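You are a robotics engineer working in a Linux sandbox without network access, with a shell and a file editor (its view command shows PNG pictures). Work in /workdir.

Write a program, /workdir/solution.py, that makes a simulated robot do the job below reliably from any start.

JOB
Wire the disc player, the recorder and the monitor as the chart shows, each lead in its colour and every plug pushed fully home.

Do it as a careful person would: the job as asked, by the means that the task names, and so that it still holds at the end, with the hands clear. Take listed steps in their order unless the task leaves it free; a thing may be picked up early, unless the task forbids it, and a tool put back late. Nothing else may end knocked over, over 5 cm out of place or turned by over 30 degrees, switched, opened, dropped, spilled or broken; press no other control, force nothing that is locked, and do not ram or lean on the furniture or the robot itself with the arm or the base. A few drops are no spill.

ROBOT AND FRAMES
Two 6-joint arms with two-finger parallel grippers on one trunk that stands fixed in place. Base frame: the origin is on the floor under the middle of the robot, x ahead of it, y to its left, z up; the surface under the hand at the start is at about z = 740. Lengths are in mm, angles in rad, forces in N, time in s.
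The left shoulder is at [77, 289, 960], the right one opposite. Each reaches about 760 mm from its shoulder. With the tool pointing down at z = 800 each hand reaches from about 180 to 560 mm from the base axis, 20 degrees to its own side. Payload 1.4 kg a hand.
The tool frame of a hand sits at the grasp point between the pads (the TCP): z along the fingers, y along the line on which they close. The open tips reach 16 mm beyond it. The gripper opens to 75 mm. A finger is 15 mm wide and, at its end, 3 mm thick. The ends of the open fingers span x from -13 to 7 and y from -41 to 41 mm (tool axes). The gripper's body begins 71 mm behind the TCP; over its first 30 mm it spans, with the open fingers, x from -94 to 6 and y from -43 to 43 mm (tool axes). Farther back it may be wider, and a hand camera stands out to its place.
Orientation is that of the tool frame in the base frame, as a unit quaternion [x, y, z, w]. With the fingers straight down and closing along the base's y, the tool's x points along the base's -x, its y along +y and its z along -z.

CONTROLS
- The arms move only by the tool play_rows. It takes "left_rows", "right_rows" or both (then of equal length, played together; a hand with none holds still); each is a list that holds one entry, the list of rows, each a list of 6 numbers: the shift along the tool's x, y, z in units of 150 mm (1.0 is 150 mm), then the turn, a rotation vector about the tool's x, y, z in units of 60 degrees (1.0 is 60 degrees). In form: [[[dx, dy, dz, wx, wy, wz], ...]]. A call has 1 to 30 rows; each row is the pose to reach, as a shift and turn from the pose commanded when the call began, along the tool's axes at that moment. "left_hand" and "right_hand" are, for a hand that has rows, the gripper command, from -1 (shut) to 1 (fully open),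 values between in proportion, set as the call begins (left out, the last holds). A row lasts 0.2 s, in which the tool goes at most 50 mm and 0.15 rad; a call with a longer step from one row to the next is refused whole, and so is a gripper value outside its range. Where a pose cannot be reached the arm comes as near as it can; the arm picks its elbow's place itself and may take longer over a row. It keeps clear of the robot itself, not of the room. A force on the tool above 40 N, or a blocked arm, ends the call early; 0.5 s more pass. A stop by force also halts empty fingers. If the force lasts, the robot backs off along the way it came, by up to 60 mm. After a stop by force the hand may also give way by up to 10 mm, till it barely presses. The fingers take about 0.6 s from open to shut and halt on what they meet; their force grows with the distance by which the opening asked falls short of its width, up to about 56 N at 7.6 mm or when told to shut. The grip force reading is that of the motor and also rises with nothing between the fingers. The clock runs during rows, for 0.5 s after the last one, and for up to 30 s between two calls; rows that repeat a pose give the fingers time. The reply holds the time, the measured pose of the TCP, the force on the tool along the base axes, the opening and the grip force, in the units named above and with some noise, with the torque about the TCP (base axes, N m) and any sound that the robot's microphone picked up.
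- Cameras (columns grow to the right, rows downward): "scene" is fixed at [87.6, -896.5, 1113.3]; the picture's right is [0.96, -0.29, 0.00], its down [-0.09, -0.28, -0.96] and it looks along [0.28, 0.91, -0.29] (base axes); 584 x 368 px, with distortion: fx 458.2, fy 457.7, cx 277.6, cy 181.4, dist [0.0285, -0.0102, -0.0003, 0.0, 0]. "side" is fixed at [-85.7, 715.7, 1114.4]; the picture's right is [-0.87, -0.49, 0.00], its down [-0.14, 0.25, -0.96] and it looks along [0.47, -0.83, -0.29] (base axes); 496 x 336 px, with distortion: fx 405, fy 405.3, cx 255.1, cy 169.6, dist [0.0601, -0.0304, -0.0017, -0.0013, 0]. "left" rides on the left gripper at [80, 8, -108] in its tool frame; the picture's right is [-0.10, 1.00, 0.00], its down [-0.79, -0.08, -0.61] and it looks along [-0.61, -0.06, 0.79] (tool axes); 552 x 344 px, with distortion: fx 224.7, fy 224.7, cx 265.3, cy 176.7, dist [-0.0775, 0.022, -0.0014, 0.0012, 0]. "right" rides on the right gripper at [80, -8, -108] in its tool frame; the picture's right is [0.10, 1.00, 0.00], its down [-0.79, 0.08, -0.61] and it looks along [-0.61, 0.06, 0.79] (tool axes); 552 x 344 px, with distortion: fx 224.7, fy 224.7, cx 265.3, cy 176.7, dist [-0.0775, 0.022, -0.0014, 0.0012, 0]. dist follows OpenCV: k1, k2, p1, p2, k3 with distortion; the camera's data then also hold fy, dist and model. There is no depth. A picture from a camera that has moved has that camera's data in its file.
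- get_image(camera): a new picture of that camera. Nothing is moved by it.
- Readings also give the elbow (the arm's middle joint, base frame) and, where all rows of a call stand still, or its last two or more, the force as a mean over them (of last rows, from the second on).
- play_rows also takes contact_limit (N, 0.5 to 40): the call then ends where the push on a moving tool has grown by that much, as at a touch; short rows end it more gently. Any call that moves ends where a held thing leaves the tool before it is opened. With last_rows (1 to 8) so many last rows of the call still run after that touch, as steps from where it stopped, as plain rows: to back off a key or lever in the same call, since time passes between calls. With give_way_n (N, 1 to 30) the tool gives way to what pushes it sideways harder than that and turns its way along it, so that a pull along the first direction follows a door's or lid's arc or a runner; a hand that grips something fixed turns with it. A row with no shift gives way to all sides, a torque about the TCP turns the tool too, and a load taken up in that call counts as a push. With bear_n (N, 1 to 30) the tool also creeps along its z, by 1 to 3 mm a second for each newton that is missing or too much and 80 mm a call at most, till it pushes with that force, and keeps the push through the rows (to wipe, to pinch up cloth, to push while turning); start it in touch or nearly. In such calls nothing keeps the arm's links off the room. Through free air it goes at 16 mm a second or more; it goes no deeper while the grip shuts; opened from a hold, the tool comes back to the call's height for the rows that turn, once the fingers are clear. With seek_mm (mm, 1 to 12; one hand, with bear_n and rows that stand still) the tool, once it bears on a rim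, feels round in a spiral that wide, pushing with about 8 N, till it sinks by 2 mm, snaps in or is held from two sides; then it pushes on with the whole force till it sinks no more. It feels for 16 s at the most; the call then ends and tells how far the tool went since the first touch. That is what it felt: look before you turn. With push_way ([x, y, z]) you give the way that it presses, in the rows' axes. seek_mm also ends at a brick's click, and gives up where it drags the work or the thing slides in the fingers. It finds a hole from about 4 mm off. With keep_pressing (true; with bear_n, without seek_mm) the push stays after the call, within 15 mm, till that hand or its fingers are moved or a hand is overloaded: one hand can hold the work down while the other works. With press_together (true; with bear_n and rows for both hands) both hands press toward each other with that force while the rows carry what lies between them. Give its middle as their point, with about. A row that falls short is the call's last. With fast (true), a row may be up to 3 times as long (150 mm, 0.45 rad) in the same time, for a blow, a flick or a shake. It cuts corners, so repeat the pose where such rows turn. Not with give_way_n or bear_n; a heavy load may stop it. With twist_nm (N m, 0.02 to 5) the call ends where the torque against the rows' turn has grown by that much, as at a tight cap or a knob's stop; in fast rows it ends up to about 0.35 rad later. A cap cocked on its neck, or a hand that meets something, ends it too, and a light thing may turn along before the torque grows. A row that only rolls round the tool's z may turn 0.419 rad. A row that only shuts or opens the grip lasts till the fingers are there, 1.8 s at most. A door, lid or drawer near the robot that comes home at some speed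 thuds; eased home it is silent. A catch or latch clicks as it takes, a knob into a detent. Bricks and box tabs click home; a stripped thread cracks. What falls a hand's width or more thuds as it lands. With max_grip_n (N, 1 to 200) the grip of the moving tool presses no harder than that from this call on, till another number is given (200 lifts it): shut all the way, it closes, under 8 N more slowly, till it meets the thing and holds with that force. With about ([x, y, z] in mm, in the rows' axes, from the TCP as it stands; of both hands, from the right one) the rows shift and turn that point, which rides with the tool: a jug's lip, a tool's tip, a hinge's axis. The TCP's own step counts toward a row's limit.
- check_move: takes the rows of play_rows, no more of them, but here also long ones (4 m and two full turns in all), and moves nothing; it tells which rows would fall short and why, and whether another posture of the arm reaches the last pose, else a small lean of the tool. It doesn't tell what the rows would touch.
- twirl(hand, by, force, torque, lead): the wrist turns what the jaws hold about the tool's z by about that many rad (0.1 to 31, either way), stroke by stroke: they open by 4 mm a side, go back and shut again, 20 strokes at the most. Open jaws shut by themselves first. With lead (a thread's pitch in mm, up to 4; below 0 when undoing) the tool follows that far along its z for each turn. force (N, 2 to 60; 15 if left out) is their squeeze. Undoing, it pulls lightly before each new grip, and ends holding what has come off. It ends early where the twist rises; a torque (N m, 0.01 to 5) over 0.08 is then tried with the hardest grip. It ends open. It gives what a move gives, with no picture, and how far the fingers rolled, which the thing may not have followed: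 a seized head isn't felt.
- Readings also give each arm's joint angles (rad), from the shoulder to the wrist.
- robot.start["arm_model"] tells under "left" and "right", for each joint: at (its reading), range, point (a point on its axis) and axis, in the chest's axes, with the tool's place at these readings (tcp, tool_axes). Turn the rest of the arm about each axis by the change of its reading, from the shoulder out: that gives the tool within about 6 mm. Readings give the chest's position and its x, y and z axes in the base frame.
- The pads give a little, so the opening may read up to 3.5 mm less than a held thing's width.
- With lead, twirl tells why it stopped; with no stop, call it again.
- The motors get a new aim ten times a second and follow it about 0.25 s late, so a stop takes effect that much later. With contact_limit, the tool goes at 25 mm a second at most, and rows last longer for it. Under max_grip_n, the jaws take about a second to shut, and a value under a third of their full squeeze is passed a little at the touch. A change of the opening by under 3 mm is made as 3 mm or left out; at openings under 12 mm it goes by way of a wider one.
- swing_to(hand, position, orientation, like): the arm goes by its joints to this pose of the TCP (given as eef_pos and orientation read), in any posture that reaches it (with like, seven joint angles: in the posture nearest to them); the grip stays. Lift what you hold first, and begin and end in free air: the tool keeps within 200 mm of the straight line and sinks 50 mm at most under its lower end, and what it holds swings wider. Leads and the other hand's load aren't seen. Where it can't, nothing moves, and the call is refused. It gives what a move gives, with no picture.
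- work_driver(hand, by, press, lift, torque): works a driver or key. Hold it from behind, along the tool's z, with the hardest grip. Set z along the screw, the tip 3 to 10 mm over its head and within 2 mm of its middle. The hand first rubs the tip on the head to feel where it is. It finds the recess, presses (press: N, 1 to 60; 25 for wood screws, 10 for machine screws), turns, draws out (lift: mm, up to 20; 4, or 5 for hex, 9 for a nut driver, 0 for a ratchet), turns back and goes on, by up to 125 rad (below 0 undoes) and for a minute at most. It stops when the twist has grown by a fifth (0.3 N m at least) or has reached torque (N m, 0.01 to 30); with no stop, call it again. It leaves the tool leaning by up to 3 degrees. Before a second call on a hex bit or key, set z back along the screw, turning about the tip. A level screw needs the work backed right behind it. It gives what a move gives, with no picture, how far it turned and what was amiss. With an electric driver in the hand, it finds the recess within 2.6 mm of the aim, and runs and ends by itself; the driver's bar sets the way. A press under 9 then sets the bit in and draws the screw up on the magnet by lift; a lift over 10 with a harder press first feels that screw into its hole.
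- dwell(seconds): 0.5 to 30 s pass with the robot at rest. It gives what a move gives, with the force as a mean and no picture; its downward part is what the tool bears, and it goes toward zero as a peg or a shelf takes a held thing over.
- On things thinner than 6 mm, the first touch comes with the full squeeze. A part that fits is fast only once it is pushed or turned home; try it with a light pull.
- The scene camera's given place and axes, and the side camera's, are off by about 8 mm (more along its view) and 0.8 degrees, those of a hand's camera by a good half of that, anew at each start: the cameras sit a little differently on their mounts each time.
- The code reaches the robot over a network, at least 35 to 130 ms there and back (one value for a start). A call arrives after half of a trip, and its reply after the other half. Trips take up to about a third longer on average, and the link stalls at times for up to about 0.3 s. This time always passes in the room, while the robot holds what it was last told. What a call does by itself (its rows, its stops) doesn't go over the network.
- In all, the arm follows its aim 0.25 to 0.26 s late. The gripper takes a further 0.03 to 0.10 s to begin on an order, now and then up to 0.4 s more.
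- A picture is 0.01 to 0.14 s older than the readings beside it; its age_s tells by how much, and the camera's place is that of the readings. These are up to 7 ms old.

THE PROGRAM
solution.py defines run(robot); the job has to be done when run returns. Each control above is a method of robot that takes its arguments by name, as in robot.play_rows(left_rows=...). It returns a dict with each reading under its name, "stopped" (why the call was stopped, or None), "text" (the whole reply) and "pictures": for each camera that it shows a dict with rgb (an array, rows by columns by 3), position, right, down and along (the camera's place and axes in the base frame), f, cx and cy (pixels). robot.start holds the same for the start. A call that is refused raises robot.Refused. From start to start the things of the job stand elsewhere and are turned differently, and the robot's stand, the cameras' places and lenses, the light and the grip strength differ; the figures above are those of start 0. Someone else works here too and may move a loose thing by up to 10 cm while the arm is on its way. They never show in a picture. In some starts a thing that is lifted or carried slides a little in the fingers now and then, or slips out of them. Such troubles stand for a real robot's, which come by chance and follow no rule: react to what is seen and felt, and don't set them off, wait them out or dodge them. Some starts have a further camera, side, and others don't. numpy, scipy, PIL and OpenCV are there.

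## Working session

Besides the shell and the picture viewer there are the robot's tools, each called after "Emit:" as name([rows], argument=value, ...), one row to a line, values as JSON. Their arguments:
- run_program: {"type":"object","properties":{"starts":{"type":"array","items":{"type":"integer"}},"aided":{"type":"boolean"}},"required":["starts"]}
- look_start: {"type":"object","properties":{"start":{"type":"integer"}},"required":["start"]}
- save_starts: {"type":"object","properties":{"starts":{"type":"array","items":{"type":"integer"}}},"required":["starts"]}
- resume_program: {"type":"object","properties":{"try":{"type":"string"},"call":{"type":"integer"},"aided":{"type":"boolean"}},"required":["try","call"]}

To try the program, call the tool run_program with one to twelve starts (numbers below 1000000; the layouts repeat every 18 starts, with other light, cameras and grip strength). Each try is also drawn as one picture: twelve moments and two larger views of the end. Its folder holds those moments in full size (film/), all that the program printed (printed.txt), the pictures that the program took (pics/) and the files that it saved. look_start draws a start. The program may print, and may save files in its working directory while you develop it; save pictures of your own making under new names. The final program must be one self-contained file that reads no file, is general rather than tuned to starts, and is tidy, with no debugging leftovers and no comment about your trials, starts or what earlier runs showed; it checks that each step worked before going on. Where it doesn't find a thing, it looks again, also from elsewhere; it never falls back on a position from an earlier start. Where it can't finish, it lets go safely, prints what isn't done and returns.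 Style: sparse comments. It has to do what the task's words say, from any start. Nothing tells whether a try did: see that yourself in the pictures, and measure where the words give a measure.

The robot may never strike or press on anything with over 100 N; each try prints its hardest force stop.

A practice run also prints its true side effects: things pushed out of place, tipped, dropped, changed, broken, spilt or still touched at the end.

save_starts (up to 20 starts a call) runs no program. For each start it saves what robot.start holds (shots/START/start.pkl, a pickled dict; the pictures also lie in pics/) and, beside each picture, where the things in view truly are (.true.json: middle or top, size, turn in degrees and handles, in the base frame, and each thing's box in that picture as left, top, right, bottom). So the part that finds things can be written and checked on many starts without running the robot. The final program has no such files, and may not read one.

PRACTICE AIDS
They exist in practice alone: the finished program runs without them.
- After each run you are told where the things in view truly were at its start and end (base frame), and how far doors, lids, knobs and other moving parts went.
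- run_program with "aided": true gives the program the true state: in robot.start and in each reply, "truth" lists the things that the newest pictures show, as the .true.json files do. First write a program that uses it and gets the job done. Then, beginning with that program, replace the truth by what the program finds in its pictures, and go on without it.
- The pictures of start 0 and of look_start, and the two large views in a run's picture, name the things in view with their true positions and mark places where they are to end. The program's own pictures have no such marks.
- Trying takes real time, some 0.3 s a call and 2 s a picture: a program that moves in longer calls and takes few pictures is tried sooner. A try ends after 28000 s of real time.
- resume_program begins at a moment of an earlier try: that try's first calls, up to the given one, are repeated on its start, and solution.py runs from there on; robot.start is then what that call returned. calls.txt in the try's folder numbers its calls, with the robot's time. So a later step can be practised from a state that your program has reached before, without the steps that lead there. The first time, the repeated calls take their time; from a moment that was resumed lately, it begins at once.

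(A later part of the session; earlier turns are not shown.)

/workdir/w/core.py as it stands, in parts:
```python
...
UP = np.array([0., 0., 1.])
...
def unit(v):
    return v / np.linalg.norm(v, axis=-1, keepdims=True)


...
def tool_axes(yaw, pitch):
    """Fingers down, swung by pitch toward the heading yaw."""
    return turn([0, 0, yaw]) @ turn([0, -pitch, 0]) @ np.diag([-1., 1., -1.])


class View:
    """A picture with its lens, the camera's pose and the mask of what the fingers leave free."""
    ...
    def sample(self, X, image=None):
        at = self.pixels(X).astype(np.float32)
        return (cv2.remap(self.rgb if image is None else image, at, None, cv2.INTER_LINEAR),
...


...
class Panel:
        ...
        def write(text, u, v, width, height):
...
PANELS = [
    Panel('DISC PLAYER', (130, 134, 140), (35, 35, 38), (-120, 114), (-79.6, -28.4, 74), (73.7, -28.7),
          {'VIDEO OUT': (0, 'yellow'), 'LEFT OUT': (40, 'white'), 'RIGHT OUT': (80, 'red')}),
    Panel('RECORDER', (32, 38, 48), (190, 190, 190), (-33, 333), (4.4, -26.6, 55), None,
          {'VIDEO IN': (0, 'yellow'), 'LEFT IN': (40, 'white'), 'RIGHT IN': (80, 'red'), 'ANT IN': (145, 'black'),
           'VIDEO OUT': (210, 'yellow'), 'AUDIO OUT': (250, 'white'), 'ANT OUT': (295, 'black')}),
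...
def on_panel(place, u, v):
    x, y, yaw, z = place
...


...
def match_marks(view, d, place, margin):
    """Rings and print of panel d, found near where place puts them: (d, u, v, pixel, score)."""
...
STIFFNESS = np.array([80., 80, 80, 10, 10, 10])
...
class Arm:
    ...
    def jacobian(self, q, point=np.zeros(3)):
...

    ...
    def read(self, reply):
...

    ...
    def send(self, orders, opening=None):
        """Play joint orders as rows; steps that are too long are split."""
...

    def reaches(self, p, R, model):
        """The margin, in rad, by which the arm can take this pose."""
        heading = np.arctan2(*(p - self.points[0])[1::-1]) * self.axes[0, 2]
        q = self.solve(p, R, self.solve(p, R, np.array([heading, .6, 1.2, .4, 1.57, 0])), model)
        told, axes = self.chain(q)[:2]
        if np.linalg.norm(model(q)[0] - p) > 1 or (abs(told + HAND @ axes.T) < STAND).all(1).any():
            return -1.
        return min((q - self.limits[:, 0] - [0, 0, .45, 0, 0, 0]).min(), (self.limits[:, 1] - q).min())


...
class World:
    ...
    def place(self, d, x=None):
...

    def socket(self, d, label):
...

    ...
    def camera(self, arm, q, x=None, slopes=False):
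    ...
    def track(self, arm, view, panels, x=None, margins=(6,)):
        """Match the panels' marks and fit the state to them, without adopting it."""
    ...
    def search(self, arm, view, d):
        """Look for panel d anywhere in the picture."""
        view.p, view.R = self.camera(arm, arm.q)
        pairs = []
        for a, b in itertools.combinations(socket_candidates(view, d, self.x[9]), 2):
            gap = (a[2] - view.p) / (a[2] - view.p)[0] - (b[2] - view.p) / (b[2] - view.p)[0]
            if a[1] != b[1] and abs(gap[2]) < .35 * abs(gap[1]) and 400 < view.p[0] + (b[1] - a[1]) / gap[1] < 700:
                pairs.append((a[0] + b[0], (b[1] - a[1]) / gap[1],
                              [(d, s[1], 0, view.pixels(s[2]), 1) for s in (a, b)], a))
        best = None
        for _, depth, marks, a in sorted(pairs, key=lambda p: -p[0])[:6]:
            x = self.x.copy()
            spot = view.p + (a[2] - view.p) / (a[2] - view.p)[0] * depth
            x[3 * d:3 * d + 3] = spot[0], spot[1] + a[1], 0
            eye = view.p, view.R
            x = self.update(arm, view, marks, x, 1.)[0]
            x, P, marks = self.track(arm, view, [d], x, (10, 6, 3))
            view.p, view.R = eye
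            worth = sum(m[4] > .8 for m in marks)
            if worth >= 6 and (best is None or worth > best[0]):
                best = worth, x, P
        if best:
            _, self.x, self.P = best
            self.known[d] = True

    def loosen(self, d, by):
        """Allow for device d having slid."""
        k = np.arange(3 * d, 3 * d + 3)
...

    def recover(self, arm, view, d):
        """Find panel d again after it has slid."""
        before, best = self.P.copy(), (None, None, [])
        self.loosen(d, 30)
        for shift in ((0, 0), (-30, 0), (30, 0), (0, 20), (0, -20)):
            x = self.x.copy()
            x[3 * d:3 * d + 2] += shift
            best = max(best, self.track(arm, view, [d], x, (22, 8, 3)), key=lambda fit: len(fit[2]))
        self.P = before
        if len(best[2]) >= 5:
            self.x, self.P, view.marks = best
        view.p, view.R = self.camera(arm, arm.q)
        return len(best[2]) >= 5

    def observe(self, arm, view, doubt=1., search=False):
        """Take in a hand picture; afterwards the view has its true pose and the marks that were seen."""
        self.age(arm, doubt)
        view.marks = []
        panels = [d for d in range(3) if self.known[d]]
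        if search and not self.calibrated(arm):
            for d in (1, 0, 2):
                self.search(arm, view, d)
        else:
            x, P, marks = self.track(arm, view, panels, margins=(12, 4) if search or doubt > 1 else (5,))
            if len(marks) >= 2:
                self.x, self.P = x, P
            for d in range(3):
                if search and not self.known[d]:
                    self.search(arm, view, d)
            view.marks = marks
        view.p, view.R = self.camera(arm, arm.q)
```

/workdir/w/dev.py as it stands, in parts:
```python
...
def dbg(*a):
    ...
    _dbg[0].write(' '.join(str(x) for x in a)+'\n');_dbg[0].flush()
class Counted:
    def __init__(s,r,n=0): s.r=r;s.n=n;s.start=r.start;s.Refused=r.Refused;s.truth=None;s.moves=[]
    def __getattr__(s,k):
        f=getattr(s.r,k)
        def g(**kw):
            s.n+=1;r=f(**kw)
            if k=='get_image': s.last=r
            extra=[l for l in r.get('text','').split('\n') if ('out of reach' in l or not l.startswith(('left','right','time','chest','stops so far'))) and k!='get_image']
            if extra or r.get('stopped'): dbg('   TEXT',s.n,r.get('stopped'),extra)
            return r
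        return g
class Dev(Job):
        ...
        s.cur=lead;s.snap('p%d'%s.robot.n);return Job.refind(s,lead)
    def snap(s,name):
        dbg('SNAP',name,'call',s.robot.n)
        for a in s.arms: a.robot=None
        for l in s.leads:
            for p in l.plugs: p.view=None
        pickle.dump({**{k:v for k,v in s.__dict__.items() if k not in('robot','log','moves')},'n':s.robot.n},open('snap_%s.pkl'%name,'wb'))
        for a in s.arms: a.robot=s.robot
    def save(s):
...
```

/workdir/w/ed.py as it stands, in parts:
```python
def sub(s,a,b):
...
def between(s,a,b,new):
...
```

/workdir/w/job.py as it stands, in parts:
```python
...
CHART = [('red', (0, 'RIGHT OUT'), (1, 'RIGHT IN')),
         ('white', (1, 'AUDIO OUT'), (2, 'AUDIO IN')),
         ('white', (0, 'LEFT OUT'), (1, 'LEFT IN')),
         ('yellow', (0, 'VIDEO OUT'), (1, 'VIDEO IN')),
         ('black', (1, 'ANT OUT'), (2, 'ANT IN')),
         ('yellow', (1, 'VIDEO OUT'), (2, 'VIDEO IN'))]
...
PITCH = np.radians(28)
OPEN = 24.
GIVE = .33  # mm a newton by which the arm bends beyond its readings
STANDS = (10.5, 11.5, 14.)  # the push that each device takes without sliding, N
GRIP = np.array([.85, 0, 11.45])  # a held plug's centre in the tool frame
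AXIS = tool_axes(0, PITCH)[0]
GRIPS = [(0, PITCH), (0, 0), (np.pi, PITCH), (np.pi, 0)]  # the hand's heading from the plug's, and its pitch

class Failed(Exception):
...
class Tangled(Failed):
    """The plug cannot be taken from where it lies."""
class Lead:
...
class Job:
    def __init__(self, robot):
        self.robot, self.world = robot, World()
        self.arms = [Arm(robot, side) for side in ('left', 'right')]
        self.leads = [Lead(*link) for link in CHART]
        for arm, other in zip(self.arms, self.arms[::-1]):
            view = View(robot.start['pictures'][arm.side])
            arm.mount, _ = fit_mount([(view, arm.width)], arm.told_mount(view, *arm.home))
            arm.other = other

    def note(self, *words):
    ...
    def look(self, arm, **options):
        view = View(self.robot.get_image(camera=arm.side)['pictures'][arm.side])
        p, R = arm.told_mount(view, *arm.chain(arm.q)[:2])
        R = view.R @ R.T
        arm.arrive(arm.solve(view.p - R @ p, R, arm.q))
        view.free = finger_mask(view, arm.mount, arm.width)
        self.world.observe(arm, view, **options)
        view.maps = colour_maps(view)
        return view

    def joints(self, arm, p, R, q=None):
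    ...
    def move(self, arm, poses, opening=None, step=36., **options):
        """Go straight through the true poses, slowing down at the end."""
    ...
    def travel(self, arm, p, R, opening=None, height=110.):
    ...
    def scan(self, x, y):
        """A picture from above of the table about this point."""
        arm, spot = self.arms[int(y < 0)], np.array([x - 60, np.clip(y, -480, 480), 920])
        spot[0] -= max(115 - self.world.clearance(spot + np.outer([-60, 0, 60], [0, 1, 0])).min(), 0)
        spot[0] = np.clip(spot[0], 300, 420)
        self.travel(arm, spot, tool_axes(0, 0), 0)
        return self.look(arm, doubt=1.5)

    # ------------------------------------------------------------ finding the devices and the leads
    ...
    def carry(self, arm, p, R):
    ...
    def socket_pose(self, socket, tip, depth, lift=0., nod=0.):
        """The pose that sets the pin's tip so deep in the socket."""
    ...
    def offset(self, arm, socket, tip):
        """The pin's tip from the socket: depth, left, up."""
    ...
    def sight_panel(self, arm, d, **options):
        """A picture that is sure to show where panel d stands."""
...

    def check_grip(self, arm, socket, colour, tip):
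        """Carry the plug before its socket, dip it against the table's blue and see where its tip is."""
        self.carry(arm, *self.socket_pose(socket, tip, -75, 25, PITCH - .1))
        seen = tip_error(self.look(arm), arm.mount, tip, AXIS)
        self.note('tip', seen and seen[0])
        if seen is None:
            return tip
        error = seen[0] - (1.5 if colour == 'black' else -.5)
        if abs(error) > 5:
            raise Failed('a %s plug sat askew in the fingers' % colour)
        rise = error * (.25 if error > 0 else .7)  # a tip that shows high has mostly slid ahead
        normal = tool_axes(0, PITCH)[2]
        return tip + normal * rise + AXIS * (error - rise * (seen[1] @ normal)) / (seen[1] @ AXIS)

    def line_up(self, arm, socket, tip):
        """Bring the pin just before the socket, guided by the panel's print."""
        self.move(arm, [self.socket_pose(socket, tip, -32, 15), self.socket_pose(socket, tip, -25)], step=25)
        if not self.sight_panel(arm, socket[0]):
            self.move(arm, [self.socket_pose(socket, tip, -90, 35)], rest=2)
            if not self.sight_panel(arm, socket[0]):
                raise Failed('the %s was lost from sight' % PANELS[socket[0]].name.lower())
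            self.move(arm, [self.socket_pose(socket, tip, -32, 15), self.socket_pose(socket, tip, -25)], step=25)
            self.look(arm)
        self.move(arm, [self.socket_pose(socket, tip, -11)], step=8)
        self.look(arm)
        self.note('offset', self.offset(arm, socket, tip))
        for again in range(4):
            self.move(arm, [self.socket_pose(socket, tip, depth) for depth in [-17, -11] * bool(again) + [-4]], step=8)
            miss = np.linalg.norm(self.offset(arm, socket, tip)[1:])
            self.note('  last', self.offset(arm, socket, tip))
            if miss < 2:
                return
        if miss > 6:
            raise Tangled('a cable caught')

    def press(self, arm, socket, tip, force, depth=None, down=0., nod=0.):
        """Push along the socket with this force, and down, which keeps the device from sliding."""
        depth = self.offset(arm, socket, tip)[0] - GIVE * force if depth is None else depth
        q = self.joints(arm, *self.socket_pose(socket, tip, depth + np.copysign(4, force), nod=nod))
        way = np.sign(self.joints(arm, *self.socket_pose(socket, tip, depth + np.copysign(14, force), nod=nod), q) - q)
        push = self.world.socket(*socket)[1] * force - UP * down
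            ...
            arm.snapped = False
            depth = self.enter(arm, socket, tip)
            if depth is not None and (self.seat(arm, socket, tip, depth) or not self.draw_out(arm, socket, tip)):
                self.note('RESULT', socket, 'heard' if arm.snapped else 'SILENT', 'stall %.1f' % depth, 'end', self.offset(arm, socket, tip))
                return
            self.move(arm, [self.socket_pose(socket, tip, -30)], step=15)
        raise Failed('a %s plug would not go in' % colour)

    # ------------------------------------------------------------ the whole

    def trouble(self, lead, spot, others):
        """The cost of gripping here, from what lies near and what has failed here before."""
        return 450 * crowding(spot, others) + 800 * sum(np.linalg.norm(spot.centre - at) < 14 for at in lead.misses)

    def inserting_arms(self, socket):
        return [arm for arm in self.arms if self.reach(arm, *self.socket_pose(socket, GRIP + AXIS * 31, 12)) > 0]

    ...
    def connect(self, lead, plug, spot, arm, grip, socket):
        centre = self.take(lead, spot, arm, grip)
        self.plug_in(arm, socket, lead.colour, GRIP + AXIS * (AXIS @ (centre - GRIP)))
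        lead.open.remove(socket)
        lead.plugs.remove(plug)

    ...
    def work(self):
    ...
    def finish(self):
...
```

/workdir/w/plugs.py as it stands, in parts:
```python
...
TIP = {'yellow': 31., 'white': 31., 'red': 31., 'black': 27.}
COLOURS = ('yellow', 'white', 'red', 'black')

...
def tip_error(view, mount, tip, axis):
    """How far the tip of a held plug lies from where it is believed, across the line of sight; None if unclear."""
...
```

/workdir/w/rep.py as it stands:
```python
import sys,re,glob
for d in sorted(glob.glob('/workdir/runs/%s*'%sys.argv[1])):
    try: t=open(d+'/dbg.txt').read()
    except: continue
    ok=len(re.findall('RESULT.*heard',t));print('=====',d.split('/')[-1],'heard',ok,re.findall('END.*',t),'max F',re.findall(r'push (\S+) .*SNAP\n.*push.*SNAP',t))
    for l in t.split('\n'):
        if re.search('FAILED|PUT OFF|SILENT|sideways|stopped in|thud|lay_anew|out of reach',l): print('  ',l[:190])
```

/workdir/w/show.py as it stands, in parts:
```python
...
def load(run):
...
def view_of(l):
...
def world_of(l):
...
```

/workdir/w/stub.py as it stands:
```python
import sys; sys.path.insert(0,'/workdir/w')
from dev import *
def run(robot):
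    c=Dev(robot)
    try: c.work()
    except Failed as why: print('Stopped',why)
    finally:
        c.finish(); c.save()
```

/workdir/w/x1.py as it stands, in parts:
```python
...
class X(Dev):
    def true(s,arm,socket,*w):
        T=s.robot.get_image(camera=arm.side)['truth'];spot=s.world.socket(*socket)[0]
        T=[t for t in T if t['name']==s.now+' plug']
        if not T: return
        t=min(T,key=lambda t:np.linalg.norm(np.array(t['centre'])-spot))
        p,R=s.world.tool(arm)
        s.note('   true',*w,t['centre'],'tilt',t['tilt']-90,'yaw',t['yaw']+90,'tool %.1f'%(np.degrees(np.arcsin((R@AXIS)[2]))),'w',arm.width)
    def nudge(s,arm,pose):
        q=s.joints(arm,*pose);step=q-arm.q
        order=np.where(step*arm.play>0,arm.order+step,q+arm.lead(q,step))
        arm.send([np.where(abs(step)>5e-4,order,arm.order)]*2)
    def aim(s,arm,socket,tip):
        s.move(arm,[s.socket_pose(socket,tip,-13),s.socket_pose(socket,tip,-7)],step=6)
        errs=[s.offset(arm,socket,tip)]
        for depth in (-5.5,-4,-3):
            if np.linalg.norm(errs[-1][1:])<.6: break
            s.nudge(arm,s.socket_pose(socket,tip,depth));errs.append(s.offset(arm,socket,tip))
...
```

View /workdir/w/a.png

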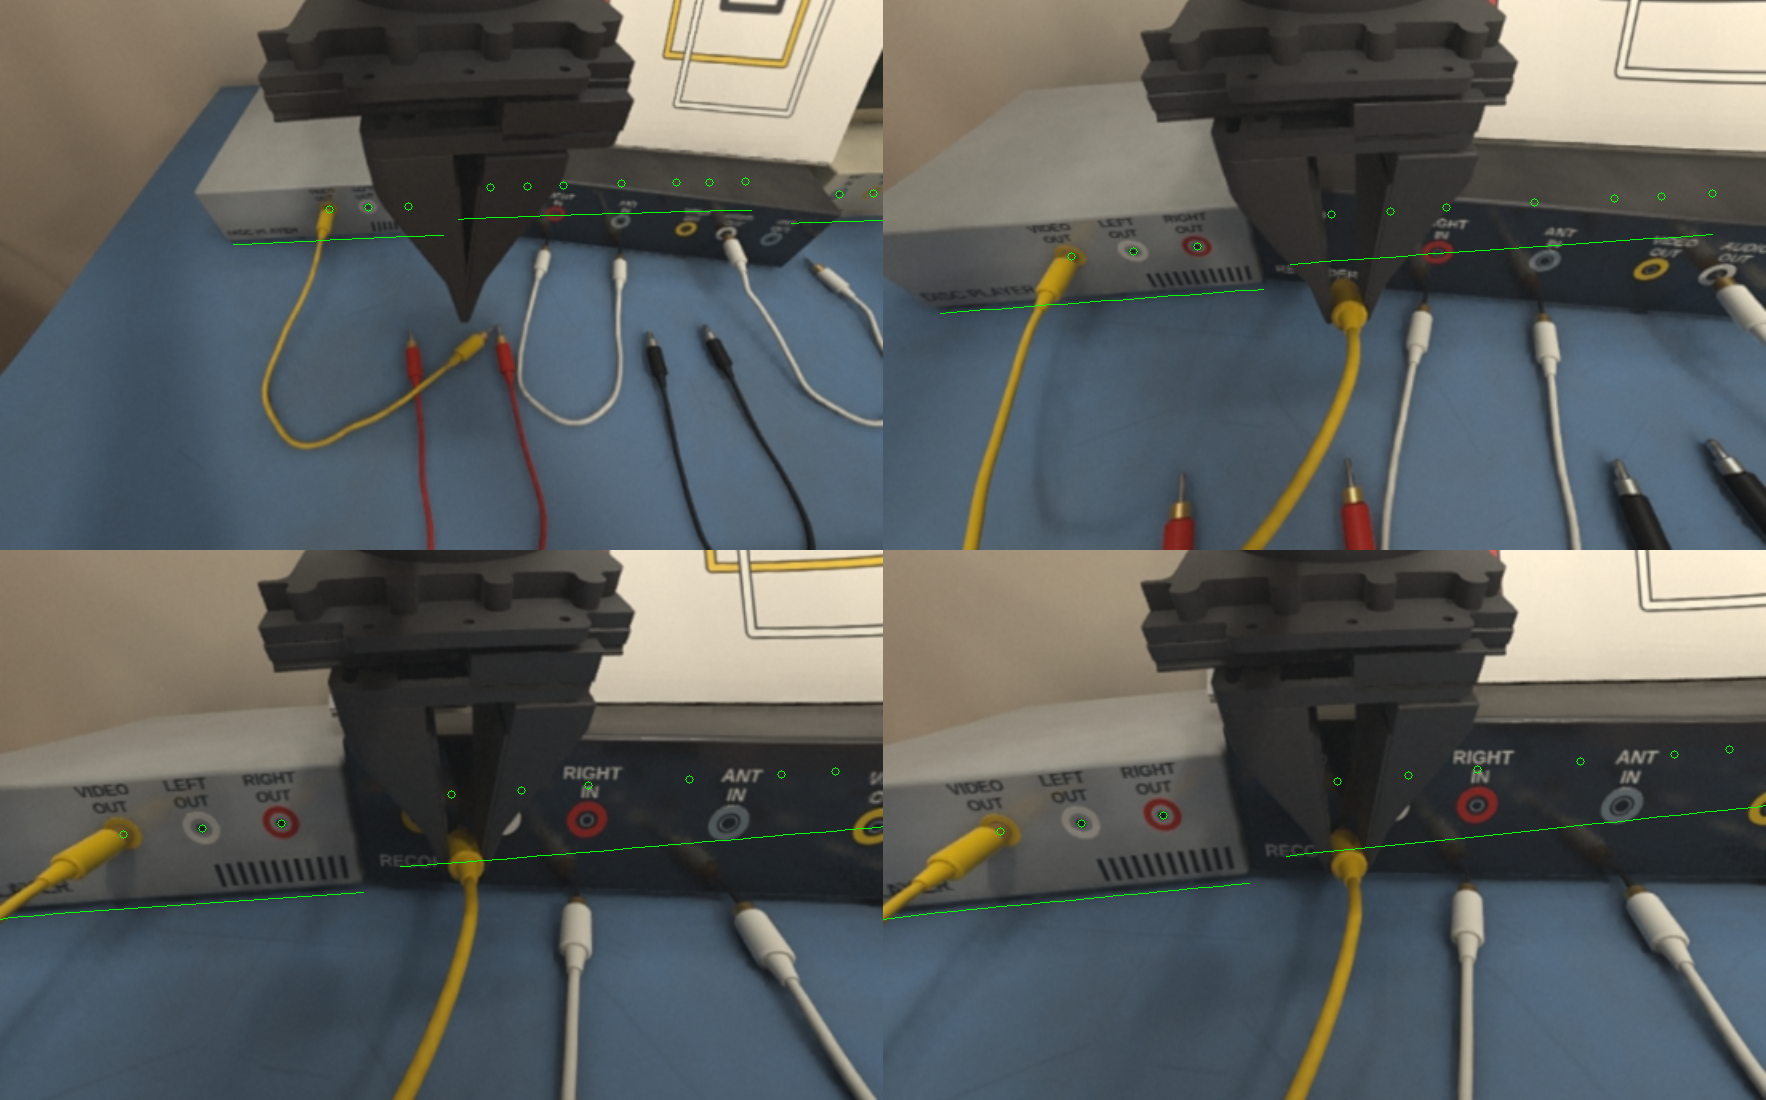

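```bash
cd /workdir && python3 w/seg.py 031_start6 40 165 | cut -c1-240; sed -n 60,100p runs/031_start6/calls.txt | cut -c1-150
```

```text
[41 #18] seen [<white 430 -70 -23° w0.71>]
[41 #18] shift [0. 0. 0.]
[44 #19] seen [<white 434 -71 -23° w0.44>]
[44 #19] fouling 0
[46 #19] held [-2.6 0.1 12.3] 11.5
[50 #20] tip -0.5
[55 #22] peck [1.3 -0.5 -4.4]
[56 #22] true [496.0, 45.0, 746.0] tilt 0 yaw -19.0 tool -1.5 w 11.5
[60 #22] aim [-6.2 -0.5 0.5] [-6.4 -0.7 -0.1] [-3.6 1.9 -0.4] [-3. 0.8 -0.2]
[61 #22] peck [0.5 0.5 -3.6]
[62 #22] true [496.0, 45.0, 746.0] tilt 0 yaw -19.0 tool -1.2 w 11.5
[65 #22] aim [-5.3 -0.8 -1.1] [-5.5 -1.1 -1.1] [-3.6 -0.1 0.5]
[66 #22] peck [2.9 0.2 -1.5]
[67 #22] true [496.0, 45.0, 746.0] tilt 0 yaw -19.0 tool -0.9 w 11.5
[67 #22] HOLE white (1, 'AUDIO OUT') right d0 1.3 (0, 2) [2.9 0.2 -1.5]
[68 #22] push 3 0.0 [3. -0.7 -1.2]  | 6 0.0 [3.4 -2.5 -0.4]  | 9 0.0 [4.1 -2.3 0.7] 
[71 #22] true [496.0, 45.0, 746.0] tilt 0 yaw -19.0 tool -0.3 w 11.5
[72 #22] push 12 0.5 [8.3 -3.6 1.4]  | 14 2.8 [7.5 -4.1 0.4]  | 16 5.1 [7.6 -4.3 -0.3]  | 18 7.4 [7.6 -5.2 -1.1]  | 20 9.7 [7.2 -5.1 -1.9]  | 22 12.0 [7.2 -6. -2.7]  | 24 14.3 [7.5 -6.7 -3.4]  | 26 16.6 [6.6 -6.8 -4.9]  | 28 18.9 [6.3 -7.3 
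[82 #22] true JAM [496.0, 45.0, 746.0] tilt 0 yaw -19.0 tool -0.3 w 11.5
[83 #22] push -3 0 [10.8 3.2 -0.8]  | -7 0 [10.1 4.2 -1.9]  | -11 4 [8.7 7.2 -4.4] 
[87 #22] move right [481.6 -84.2 798.3] err [35.7 3.4 0.2]
[87 #22] FAILED jam
[88 #22] move right [429.3 -69.2 768.3] err [13.1 15.3 27.2]
[89 #22] move right [429.3 -69.2 757.3] err [12.8 14.2 36.4]
[92 #22] move right [355.9 -108.2 920. ] err [-3.1 -2.1 -8.3]
[93 #23] refind [<white 476 -49 -10° w0.71>, <white 430 -176 -27° w0.65>, <white 461 40 -22° w0.54>, <white 480 117 -25° w0.35>, <white 591 -511 -45° w0.05>]
[93 #23] next connect <white 476 -49 -10° w1.87> False right [0. 28.] ((1, 'AUDIO OUT'),)
[94 #23] move right [471.7 -48.1 818.4] err [-5.9 -3.4 16.4]
[95 #24] seen [<white 500 -74 -30° w0.09>]
[95 #24] FAILED a white plug had moved
[98 #24] move right [393.2 -112.3 920. ] err [-1.8 0.6 -9.9]
[99 #25] refind [<white 432 -175 -27° w0.73>, <white 462 41 -23° w0.65>, <white 467 -46 172° w0.43>, <white 485 116 -24° w0.38>, <white 503 -48 -11° w0.12>, <white 433 133 165° w0.08>]
[99 #25] next connect <white 432 -175 -27° w2.48> False right [0. 28.] ((2, 'AUDIO IN'),)
[101 #26] seen [<white 434 -177 -28° w0.69>]
[101 #26] shift [0. 0. 0.]
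[104 #27] seen [<white 434 -177 -28° w0.45>]
[104 #27] fouling 0
[106 #27] held [-0.1 0.4 11.9] 11.2
[111 #28] tip -0.25
[116 #30] peck [4.9 3.8 -1.8]
[117 #30] true [487.0, 46.0, 746.0] tilt 0 yaw -20.0 tool -0.9 w 11.2
[121 #30] aim [-7.6 -0.9 -1.1] [-6.2 -0.7 -0.5] [-4.5 0.5 0.9] [-4.2 -0.4 -0.6]
[122 #30] peck [0.3 0.6 -4.1]
[123 #30] true [487.0, 46.0, 746.0] tilt 0 yaw -20.0 tool -2.4 w 11.2
[125 #30] aim [-6.2 -0.4 0.6] [-6.2 0.4 0.2]
[126 #30] peck [1. 0.7 -1.5]
[127 #30] true [487.0, 46.0, 746.0] tilt 0 yaw -20.0 tool -1.6 w 11.2
[129 #30] aim [-9.2 0.2 -1.2] [-6.7 0. -0. ]
[130 #30] peck [1.1 -0.2 1.7]
[131 #30] true [487.0, 46.0, 746.0] tilt 0 yaw -20.0 tool -1.8 w 11.2
[135 #30] aim [-6.9 -1.1 0.4] [-3.3 -0.1 1.8] [-3.8 -0.4 -0.9] [-2.5 1. 1.5]
[136 #30] peck [0.5 0.7 -1.6]
[137 #30] true [487.0, 46.0, 746.0] tilt 0 yaw -20.0 tool -1.3 w 11.2
[140 #30] aim [-5. 3.1 -1.1] [-4.9 -1.4 -0.7] [-4.2 -0.1 -0.3]
[141 #30] peck [-0.6 -0.2 -2.8]
[142 #30] true [487.0, 46.0, 746.0] tilt 0 yaw -20.0 tool -1.9 w 11.2
[146 #30] aim [-7.3 -0.5 -1. ] [-4.2 -0.5 0.9] [-4.1 1.6 0.6] [-3.3 0.3 -0. ]
[147 #30] peck [0.6 0.3 0. ]
[148 #30] true [487.0, 46.0, 746.0] tilt 0 yaw -20.0 tool -1.7 w 11.2
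[152 #30] aim [-6.1 0.7 -0.4] [-6.6 0.7 -0.6] [-3.9 -0.5 1. ] [-0.3 0.5 1.3]
[153 #30] peck [-0.4 0.1 -3.3]
[154 #30] true [487.0, 46.0, 746.0] tilt 0 yaw -20.0 tool -1.4 w 11.2
[155 #30] aim [-6.3 -0.2 -0.3]
[156 #30] peck [1.5 1.1 -2.8]
[157 #30] true [487.0, 46.0, 746.0] tilt 0 yaw -20.0 tool -1.4 w 11.2
[158 #30] aim [-6.4 -0.4 0.3]
[159 #30] peck [-0.2 0.4 -3.4]
[160 #30] true [487.0, 46.0, 746.0] tilt 0 yaw -20.0 tool -1.7 w 11.2
[160 #30] FAILED no hole
60 136.2 s play_rows
61 138.4 s play_rows
62 138.5 s get_image
63 140.3 s play_rows
64 141.2 s play_rows
65 142.2 s play_rows
66 144.4 s play_rows
67 144.5 s get_image
68 145.5 s play_rows
69 146.5 s play_rows
70 147.4 s play_rows
71 147.5 s get_image
72 148.5 s play_rows
73 149.5 s play_rows
74 150.4 s play_rows
75 151.4 s play_rows
76 152.4 s play_rows
77 153.3 s play_rows
78 154.3 s play_rows
79 155.3 s play_rows
80 156.3 s play_rows
81 157.8 s play_rows
82 157.9 s get_image
83 158.9 s play_rows
84 159.8 s play_rows
85 161.0 s play_rows
86 162.6 s play_rows
87 164.4 s play_rows
88 168.4 s play_rows
89 171.2 s play_rows
90 172.6 s play_rows
91 174.3 s play_rows
92 177.9 s play_rows
93 178.0 s get_image
94 183.3 s play_rows
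95 183.3 s get_image
96 184.7 s play_rows
97 186.7 s play_rows
98 190.3 s play_rows
99 190.4 s get_image
100 195.8 s play_rows
```

```bash
cd /workdir && cat runs/*/dbg.txt | grep -o "heard: [^']*" | sort | uniq -c; cat runs/*/dbg.txt | grep TEXT | sed 's/[0-9.-]\+/N/g' | cut -c1-200 | sort | uniq -c | sort -rn | head -20; grep -h -B1 -A1 "pulled" runs/03[2-5]*/dbg.txt | cut -c1-200 | head -40
```

```text
    190 heard: snap
      1 heard: thud
    186    TEXT N None ['heard: snap']
    129    TEXT N None ['stops so far: N, the hardest at N N']
     16    TEXT N stopped in row N (right hand): the arm was blocked; the commanded pose is now the measured one ['stopped in row N (right hand): the arm was blocked; the commanded pose is now the measured on
      9    TEXT N stopped in row N (left hand): the force on the tool passed its limit at N N (the readings are from after the stop); the commanded pose is now the measured one ['stopped in row N (left hand):
      8    TEXT N stopped in row N (right hand): the force on the tool passed its limit at N N (the readings are from after the stop); the commanded pose is now the measured one ['stopped in row N (right hand
      8    TEXT N stopped in row N (right hand): the arm was blocked (hand on something outside); the commanded pose is now the measured one ['stopped in row N (right hand): the arm was blocked (hand on somet
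      5    TEXT N stopped in row N (left hand): the arm was blocked; the commanded pose is now the measured one ['stopped in row N (left hand): the arm was blocked; the commanded pose is now the measured one'
      4    TEXT N None ['heard: snap', 'stops so far: N, the hardest at N N']
      3    TEXT N stopped in row N (left hand): it sank and bears again, or is held from two sides; the commanded pose is now the measured one ['the left tool went since the first touch: [N, N, N]', 'stopped 
      3    TEXT N None ["right hand out of reach, approached as far as the arm can: row N (row N: the arm would meet the robot's body; short by N mm and N rad)"]
      2    TEXT N None ['the left tool went since the first touch: [N, N, N]']
      1    TEXT N stopped in row N (right hand): the held thing left the tool; the commanded pose is now the measured one ['stopped in row N (right hand): the held thing left the tool; the commanded pose is n
      1    TEXT N stopped in row N (left hand): the force on the tool passed its limit at N N (the readings are from after the stop); the commanded pose is now the measured one ['stops so far: N, the hardest 
      1    TEXT N None ['heard: thud']
[77 #0] CYCLE old no F 27 depth 5.5 [7.3, 7.0, 6.4, 6.1, 5.7, 5.5, 5.0, 4.2, 3.4] slid [-0.2  0.1 -0. ]
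[83 #0]    true pulled -11 [433.0, 301.0, 756.0] tilt -15 yaw 0.0 tool -19.1 w 11.4
[89 #3] offset [-10.1  -0.4  -1.1]
--
[108 #4] CYCLE roll no F 27 depth 6.0 [6.4, 5.6, 6.3, 5.5, 4.5, 4.6, 4.4, 4.5, 0.7] slid [ 0.3 -0.  -0. ]
[114 #4]    true pulled -11 [488.0, 300.0, 763.0] tilt -4 yaw 0.0 tool -9.2 w 11.4
[120 #7] offset [-6.6 -0.7  2.8]
```

```bash
cd /workdir && for d in runs/028_start* runs/031_start*; do echo $d; grep -h "push.*SNAP" $d/dbg.txt | awk '{printf "%s/%.0f ", $4,$5}'; echo; grep -h sideways $d/dbg.txt | awk '{printf "%.1f ", $4}'; echo; done
```

```text
runs/028_start0
12/2 12/1 16/2 18/7 18/7 12/2 12/2 9/0 12/1 18/5 16/5 14/0 
1.3 2.3 1.0 
runs/028_start1
9/0 12/1 14/0 18/5 16/5 12/2 18/7 12/2 12/1 14/3 16/6 18/7 16/2 
8.4 7.2 2.9 
runs/028_start2
14/4 18/7 14/3 12/0 20/10 18/5 28/19 16/6 12/1 12/1 12/2 
6.4 4.6 1.3 4.0 4.5 4.5 1.6 2.3 2.2 1.3 1.9 
runs/028_start4
16/5 14/0 14/3 12/0 22/9 18/7 16/6 12/1 12/1 14/4 
6.9 1.8 3.1 3.1 
runs/028_start5
20/7 14/3 16/6 16/5 12/2 12/1 18/7 12/2 20/7 16/5 18/5 16/5 
8.0 2.4 3.2 
runs/028_start6
18/7 18/5 18/9 24/14 14/4 24/14 12/1 16/2 18/7 14/3 14/0 
0.2 -0.1 5.4 5.9 5.7 5.2 4.2 4.2 
runs/031_start11
14/3 12/0 18/9 16/5 12/2 18/7 

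runs/031_start2
18/9 18/7 18/5 14/3 16/5 16/2 

runs/031_start4
16/5 18/5 12/4 14/0 16/6 12/1 

runs/031_start6
18/9 12/2 12/1 20/7 16/5 22/12 

runs/031_start8
18/7 18/5 18/9 12/1 12/2 12/1 

runs/031_start9
9/0 16/2 12/2 16/5 14/4 12/1 
```

```bash
cd /workdir/w && cat ed.py && python3 - <<'E'
import sys
from show import *
import collections
for run in ('028_start0','028_start2','028_start5'):
    L=load(run);rows=[]
    for i,l in enumerate(L):
        if l['tag']!='scan' or i%3: continue
        v=view_of(l);w=world_of(l);row=[]
        for d in range(3):
            u,vv=np.array(PANELS[d].marks)[:,:2].T
            X=on_panel(w.place(d),u,vv);free=v.sample(X[None])[1][0]>.5
            near=np.linalg.norm(X-v.p,axis=1)<430
            row.append('%d/%d'%(len(match_marks(v,d,w.place(d),5)),(free&near).sum()))
        rows.append(' '.join(row))
    print(run,' | '.join(rows))
E
```

```text
def sub(s,a,b):
    assert s.count(a)==1,(s.count(a),a)
    return s.replace(a,b)
def between(s,a,b,new):
    i=s.index(a);j=s.index(b,i);return s[:i]+new+s[j:]
028_start0 0/0 16/1 2/2 | 10/8 8/5 9/0 | 8/8 15/10 3/0 | 9/10 11/8 4/0 | 4/0 12/5 9/8 | 6/9 7/6 7/0 | 6/8 7/4 7/0 | 5/0 3/4 7/5 | 2/7 8/0 0/0
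028_start2 0/0 16/0 6/2 | 10/1 6/3 11/0 | 9/8 13/13 11/1 | 8/9 8/8 4/0 | 4/4 12/16 7/8 | 5/6 12/16 6/8 | 4/0 5/1 7/4 | 0/2 9/0 2/0
028_start5 3/0 16/0 1/1 | 6/3 7/2 8/0 | 8/0 13/5 12/12 | 1/2 14/8 0/0 | 5/6 9/6 4/0 | 3/7 9/6 0/0 | 2/3 9/9 0/0 | 4/0 7/6 11/12 | 4/0 5/5 8/11 | 0/0 9/2 4/6 | 0/0 9/4 6/8 | 0/0 9/6 6/8 | 0/0 9/7 6/8 | 5/0 0/2 7/3 | 0/0 8/0 0/0 | 5/0 1/2 7/3 | 0/0 7/0 0/0
```

```bash
cd /workdir/w && python3 - <<'E'
from ed import *
c=open('core.py').read()
c=between(c,'    def recover(self, arm, view, d):','    def observe(',
'''    def missing(self, view, d):
        """Whether panel d should show in the picture, but does not."""
        X = on_panel(self.place(d), *np.array(PANELS[d].marks)[:, :2].T)
        due = (view.sample(X[None])[1][0] > .5) & (np.linalg.norm(X - view.p, axis=1) < 430)
        return due.sum() >= max(5 * sum(mark[0] == d for mark in view.marks), 6)

    def recover(self, arm, view, d):
        """Find panel d again after it has slid."""
        before, best = self.P.copy(), (None, None, [])
        self.loosen(d, 35)
        for shift in ((0, 0), (-30, 0), (30, 0), (0, 20), (0, -20), (-60, 0), (60, 0)):
            x = self.x.copy()
            x[3 * d:3 * d + 2] += shift
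            best = max(best, self.track(arm, view, [d], x, (22, 8, 3)), key=lambda fit: sum(m[4] > .8 for m in fit[2]))
        found = sum(mark[4] > .8 for mark in best[2]) >= 5
        if found:
            self.x, self.P, view.marks = best
        elif not self.search(arm, view, d):
            self.P = before
        view.p, view.R = self.camera(arm, arm.q)
        return self.P is not before

''')
c=sub(c,'''            self.known[d] = True

''','''            self.known[d] = True
        return bool(best)

''')
c=sub(c,'''            view.marks = marks
        view.p, view.R = self.camera(arm, arm.q)''','''            view.marks = marks
        view.p, view.R = self.camera(arm, arm.q)''')
c=sub(c,'''    def reaches(self, p, R, model):''','''    def creep(self, path):
        """Short steps in which each joint keeps its present lead, unless it turns round."""
        way = path[-1] - self.q
        lead = np.where(way * self.play > 0, self.order - self.q, self.lead(self.q, way))
        self.send([np.where(abs(way) > 5e-4, q + lead, self.order) for q in path + path[-1:]])

    def reaches(self, p, R, model):''')
open('core.py','w').write(c)

s=open('job.py').read()
s=sub(s,"STANDS = (10.5, 11.5, 14.)  # the push that each device takes without sliding, N\n","")
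s=sub(s,"AXIS = tool_axes(0, PITCH)[0]\n","AXIS, LEFT, NORMAL = tool_axes(0, PITCH)  # ahead, left and up of a held plug\n")
s=sub(s,"        self.leads = [Lead(*link) for link in CHART]\n","""        self.leads = [Lead(*link) for link in CHART]
        self.stands = [17.] * 3  # the push that each device takes without sliding, N
        self.doubtful = []
""")
s=sub(s,"""        view = View(self.robot.get_image(camera=arm.side)['pictures'][arm.side])
""","""        reply = self.robot.get_image(camera=arm.side)
        arm.snapped |= 'snap' in reply['text']
        view = View(reply['pictures'][arm.side])
""")
s=sub(s,"""        return self.look(arm, doubt=1.5)
""","""        view = self.look(arm, doubt=1.5)
        for d in range(3):
            if self.world.missing(view, d):
                found = self.world.recover(arm, view, d)
                self.note('RECOVER', d, found, self.world.place(d))
        return view
""")
s=between(s,'    def check_grip(self','    # ------------------------------------------------------------ the whole',
'''    def check_grip(self, arm, socket, colour, tip):
        """Carry the plug before its socket, dip it against the table's blue and see where its tip is."""
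        for depth, lift in ((-75, 25), (-110, 40)):
            self.carry(arm, *self.socket_pose(socket, tip, depth, lift, PITCH - .1))
            seen = tip_error(self.look(arm), arm.mount, tip, AXIS)
            self.note('tip', seen and seen[0])
            if seen and abs(seen[0] - TIP_SHOWS[colour]) < 5:
                error = seen[0] - TIP_SHOWS[colour]
                rise = error * (.25 if error > 0 else .7)  # a tip that shows high has mostly slid ahead
                return tip + NORMAL * rise + AXIS * (error - rise * (seen[1] @ NORMAL)) / (seen[1] @ AXIS)
        if seen:
            raise Failed('a %s plug sat askew in the fingers' % colour)
        return tip

    def approach(self, arm, socket, tip):
        """Bring the pin near the socket, guided by the panel's print."""
        self.move(arm, [self.socket_pose(socket, tip, -32, 15), self.socket_pose(socket, tip, -25)], step=25)
        if not self.sight_panel(arm, socket[0]):
            self.move(arm, [self.socket_pose(socket, tip, -90, 35)], rest=2)
            if not self.sight_panel(arm, socket[0]):
                raise Failed('the %s was lost from sight' % PANELS[socket[0]].name.lower())
            self.move(arm, [self.socket_pose(socket, tip, -32, 15), self.socket_pose(socket, tip, -25)], step=25)
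            self.look(arm)
        self.move(arm, [self.socket_pose(socket, tip, -12)], step=8)
        self.look(arm)

    def creep(self, arm, socket, tip, *depths):
        arm.creep([self.joints(arm, *self.socket_pose(socket, tip, depth)) for depth in depths])

    def line_up(self, arm, socket, tip):
        """Bring the pin just before the hole."""
        for depths in ((-7,), (-17, -12, -7), (-20, -12, -7)):
            self.move(arm, [self.socket_pose(socket, tip, depth) for depth in depths], step=8)
            misses = [self.offset(arm, socket, tip)]
            for depth in (-5.5, -4.2, -3):
                if np.linalg.norm(misses[-1][1:]) > .7:
                    self.creep(arm, socket, tip, depth)
                    misses.append(self.offset(arm, socket, tip))
            self.note('aim', *misses)
            if np.linalg.norm(misses[-1][1:]) < 1.3:
                return
        if np.linalg.norm(misses[-1][1:]) > 5:
            raise Tangled('a cable caught')

    def press(self, arm, socket, tip, force, depth=None, down=0., nod=0., aside=(0, 0)):
        """Push along the socket with this force, and down, which keeps the device from sliding."""
        depth = self.offset(arm, socket, tip)[0] - GIVE * force if depth is None else depth
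        aim = tip - LEFT * aside[0] - NORMAL * aside[1]
        q = self.joints(arm, *self.socket_pose(socket, aim, depth + np.copysign(4, force), nod=nod))
        way = np.sign(self.joints(arm, *self.socket_pose(socket, aim, depth + np.copysign(14, force), nod=nod), q) - q)
        push = self.world.socket(*socket)[1] * force - UP * down
        load = arm.jacobian(q, tip - AXIS * 5)[:3].T @ push / 1000 / STIFFNESS
        done = arm.send([q + arm.lead(q, way) + load] * 2)
        felt = self.offset(arm, socket, tip) - GIVE * done * np.array([force, 0, -down])
        self.note('push', force, down, '%.2f' % nod, felt, 'SNAP' * arm.snapped)
        return felt, done

    def relax(self, arm):
        arm.send([(arm.q + arm.order) / 2, arm.q, arm.q])

    def enter(self, arm, socket, tip):
        """Set the pin into the socket's mouth. Gives how deep it sits, and whether it is in or on the panel."""
        self.creep(arm, socket, tip, *np.linspace(self.offset(arm, socket, tip)[0], 2, 5)[1:])
        first, second, last = (self.press(arm, socket, tip, force)[0] for force in (3, 6, 9))
        if arm.snapped or (2.5 < last[0] - first[0] and 4 < last[0] < 16 and abs(last[1:]).max() < 4):
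            return last[0], True
        self.move(arm, [self.socket_pose(socket, tip, last[0] + 7, -6)], step=4, learn=False)
        self.note('drag', self.offset(arm, socket, tip))
        return last[0], self.offset(arm, socket, tip)[2] > -6.5 and abs(last[1:]).max() < 7

    def unwedge(self, arm, socket, tip):
        """Raise the nose of a plug that has stuck half way. Gives the tilt at which it slid on, and its depth."""
        best = -np.inf, 0.
        for nod in (0, -.06, -.12, -.18):
            depth = self.press(arm, socket, tip, 10.5, nod=nod)[0][0]
            if depth > best[0] + .7:
                best = depth, nod
            if arm.snapped or depth > 6.5:
                break
        return best

    def seat(self, arm, socket, tip, depth, tilt=0.):
        """Push harder and harder till the plug snaps home, at other tilts if it jams."""
        d = socket[0]
        for nod in (0, -.08, .07, -.15):
            felt, before = np.zeros(3), self.world.socket(*socket)[0]
            for force in range(11, 26, 2):
                if arm.snapped:
                    break
                felt, done = self.press(arm, socket, tip, force, depth, max(force - self.stands[d], 0), tilt + nod, .7 * felt[1:])
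                if not done or felt[0] > depth + 8 or abs(felt[1:]).max() > 9:
                    break
            self.relax(arm)
            self.world.loosen(d, 3 if arm.snapped else 6)
            if arm.snapped or abs(self.offset(arm, socket, tip)[1:]).max() > 7:
                break
            self.sight_panel(arm, d, doubt=2)
            slid = np.linalg.norm(self.world.socket(*socket)[0] - before)
            self.note('slid %.1f' % slid, self.offset(arm, socket, tip))
            if slid > 4:
                self.stands[d] = max(min(self.stands[d], force - 3) - 2, 9)
            depth = self.offset(arm, socket, tip)[0]
        return arm.snapped

    def draw_out(self, arm, socket, tip):
        """Pull lightly. Tells whether the plug came free."""
        depth = self.offset(arm, socket, tip)[0]
        for force, nod in ((-2, 0), (-4, 0), (-6, -.06), (-7, .06), (-8, 0)):
            self.press(arm, socket, tip, force, depth, nod=nod)
            if self.offset(arm, socket, tip)[0] < -7:
                break
        self.relax(arm)
        return self.offset(arm, socket, tip)[0] < -3

    def plug_in(self, arm, socket, colour, centre):
        """Tells whether the plug was heard to snap home; if not, it has stuck on the way."""
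        for offsets in (((0, 0), (0, 2.2), (1.7, 0), (-1.7, 0)), ((0, 0), (0, -2.2), (0, 4.4))):
            tip = self.check_grip(arm, socket, colour, centre + AXIS * TIP[colour])
            for left, up in offsets:
                aim = tip - LEFT * left - NORMAL * up
                self.approach(arm, socket, aim)
                self.line_up(arm, socket, aim)
                arm.snapped = False
                depth, inside = self.enter(arm, socket, aim)
                self.note('ENTER', colour, socket, (left, up), '%.1f' % depth, inside)
                if inside:
                    tilt = 0.
                    if colour != 'black' and depth < 6.5 and not arm.snapped:
                        depth, tilt = self.unwedge(arm, socket, aim)
                    if self.seat(arm, socket, aim, depth, tilt) or not self.draw_out(arm, socket, aim):
                        self.note('RESULT', socket, 'heard' if arm.snapped else 'SILENT')
                        return arm.snapped
                self.move(arm, [self.socket_pose(socket, tip, -30)], step=15)
                if inside or abs(depth) > 9:
                    break
                sight = unit(tip - arm.mount[0])
                tip = tip - sight * depth / (sight @ AXIS)  # the camera cannot tell this error
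        raise Failed('a %s plug would not go in' % colour)

    def push_home(self, arm, socket, colour):
        """Take a fresh hold of a plug that is part way in, and push it home."""
        tip, depth = GRIP + AXIS * TIP[colour], 3 if colour == 'black' else 9
        self.travel(arm, *self.socket_pose(socket, tip, depth - 15, 40), OPEN)
        self.sight_panel(arm, socket[0])
        self.move(arm, [self.socket_pose(socket, tip, depth - 4, 18), self.socket_pose(socket, tip, depth)], step=8)
        arm.send([arm.q] * 4, 0)
        arm.snapped = False
        if 8 < arm.width < 13:
            self.seat(arm, socket, tip, self.offset(arm, socket, tip)[0])
        self.note('PUSH HOME', socket, arm.snapped)
        self.let_go(arm)
        return arm.snapped

''')
s=sub(s,"""        self.plug_in(arm, socket, lead.colour, GRIP + AXIS * (AXIS @ (centre - GRIP)))
""","""        if not self.plug_in(arm, socket, lead.colour, GRIP + AXIS * (AXIS @ (centre - GRIP))):
            self.let_go(arm)
            if not self.push_home(arm, socket, lead.colour):
                self.doubtful.append(socket)
""")
open('job.py','w').write(s)
p=open('plugs.py').read()
p=sub(p,"COLOURS = (","TIP_SHOWS = {'yellow': -.5, 'white': -.5, 'red': -.5, 'black': 1.5}  # where its edge appears in a hand's picture\nCOLOURS = (")
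open('plugs.py','w').write(p)
d=open('dev.py').read()
d=sub(d,"s.n+=1;r=f(**kw)","""s.n+=1
            if s.n>s.cap: raise Cap()
            r=f(**kw)""")
d=sub(d,"class Counted:\n","class Cap(Exception): pass\nclass Counted:\n    cap=1000\n")
d=sub(d,"    def snap(s,name):","""    def true(s,arm,socket,*w):
        T=s.robot.get_image(camera=arm.side).get('truth') or [];spot=s.world.socket(*socket)[0]
        T=[t for t in T if t['name']==s.now+' plug' and t['centre'][2]>760]
        if not T: return
        t=min(T,key=lambda t:np.linalg.norm(np.array(t['centre'])-spot))
        s.note('   true',*w,t['centre'],'tilt',t['tilt']-90,'yaw',t['yaw']+90)
    def enter(s,arm,socket,tip):
        r=Job.enter(s,arm,socket,tip)
        if not r[1] or r[0]<4: s.true(arm,socket)
        return r
    def connect(s,lead,plug,spot,arm,grip,socket):
        Job.connect(s,lead,plug,spot,arm,grip,socket);s.after=socket
    def let_go(s,arm):
        Job.let_go(s,arm)
        if getattr(s,'after',None): s.after=None;s.look(arm)
    def snap(s,name):""")
open('dev.py','w').write(d)
open('stub.py','w').write('''import sys; sys.path.insert(0,'/workdir/w')
from dev import *
def run(robot):
    c=Dev(robot)
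    try: c.work();c.finish()
    except (Failed,Cap) as why: print('Stopped',repr(why))
    finally: c.save()
''')
open('rep.py','w').write('''import sys,re,glob
for d in sorted(glob.glob('/workdir/runs/%s*'%sys.argv[1])):
    try: t=open(d+'/dbg.txt').read()
    except: continue
    ok=len(re.findall('RESULT.*heard',t));print('=====',d.split('/')[-1],'heard',ok,re.findall('END.*',t),'F',' '.join(re.findall(r'push (\\S+) .*SNAP',t)))
    for l in t.split('\\n'):
        if re.search('FAILED|PUT OFF|SILENT|drag|stopped in|thud|lay_anew|out of reach|RECOVER|slid|ENTER.*False|PUSH HOME| true',l): print('  ',re.sub(r' +',' ',l)[:170])
''')
E
cp stub.py ../solution.py; python3 -c "import dev"
```

```text
(no output)
```

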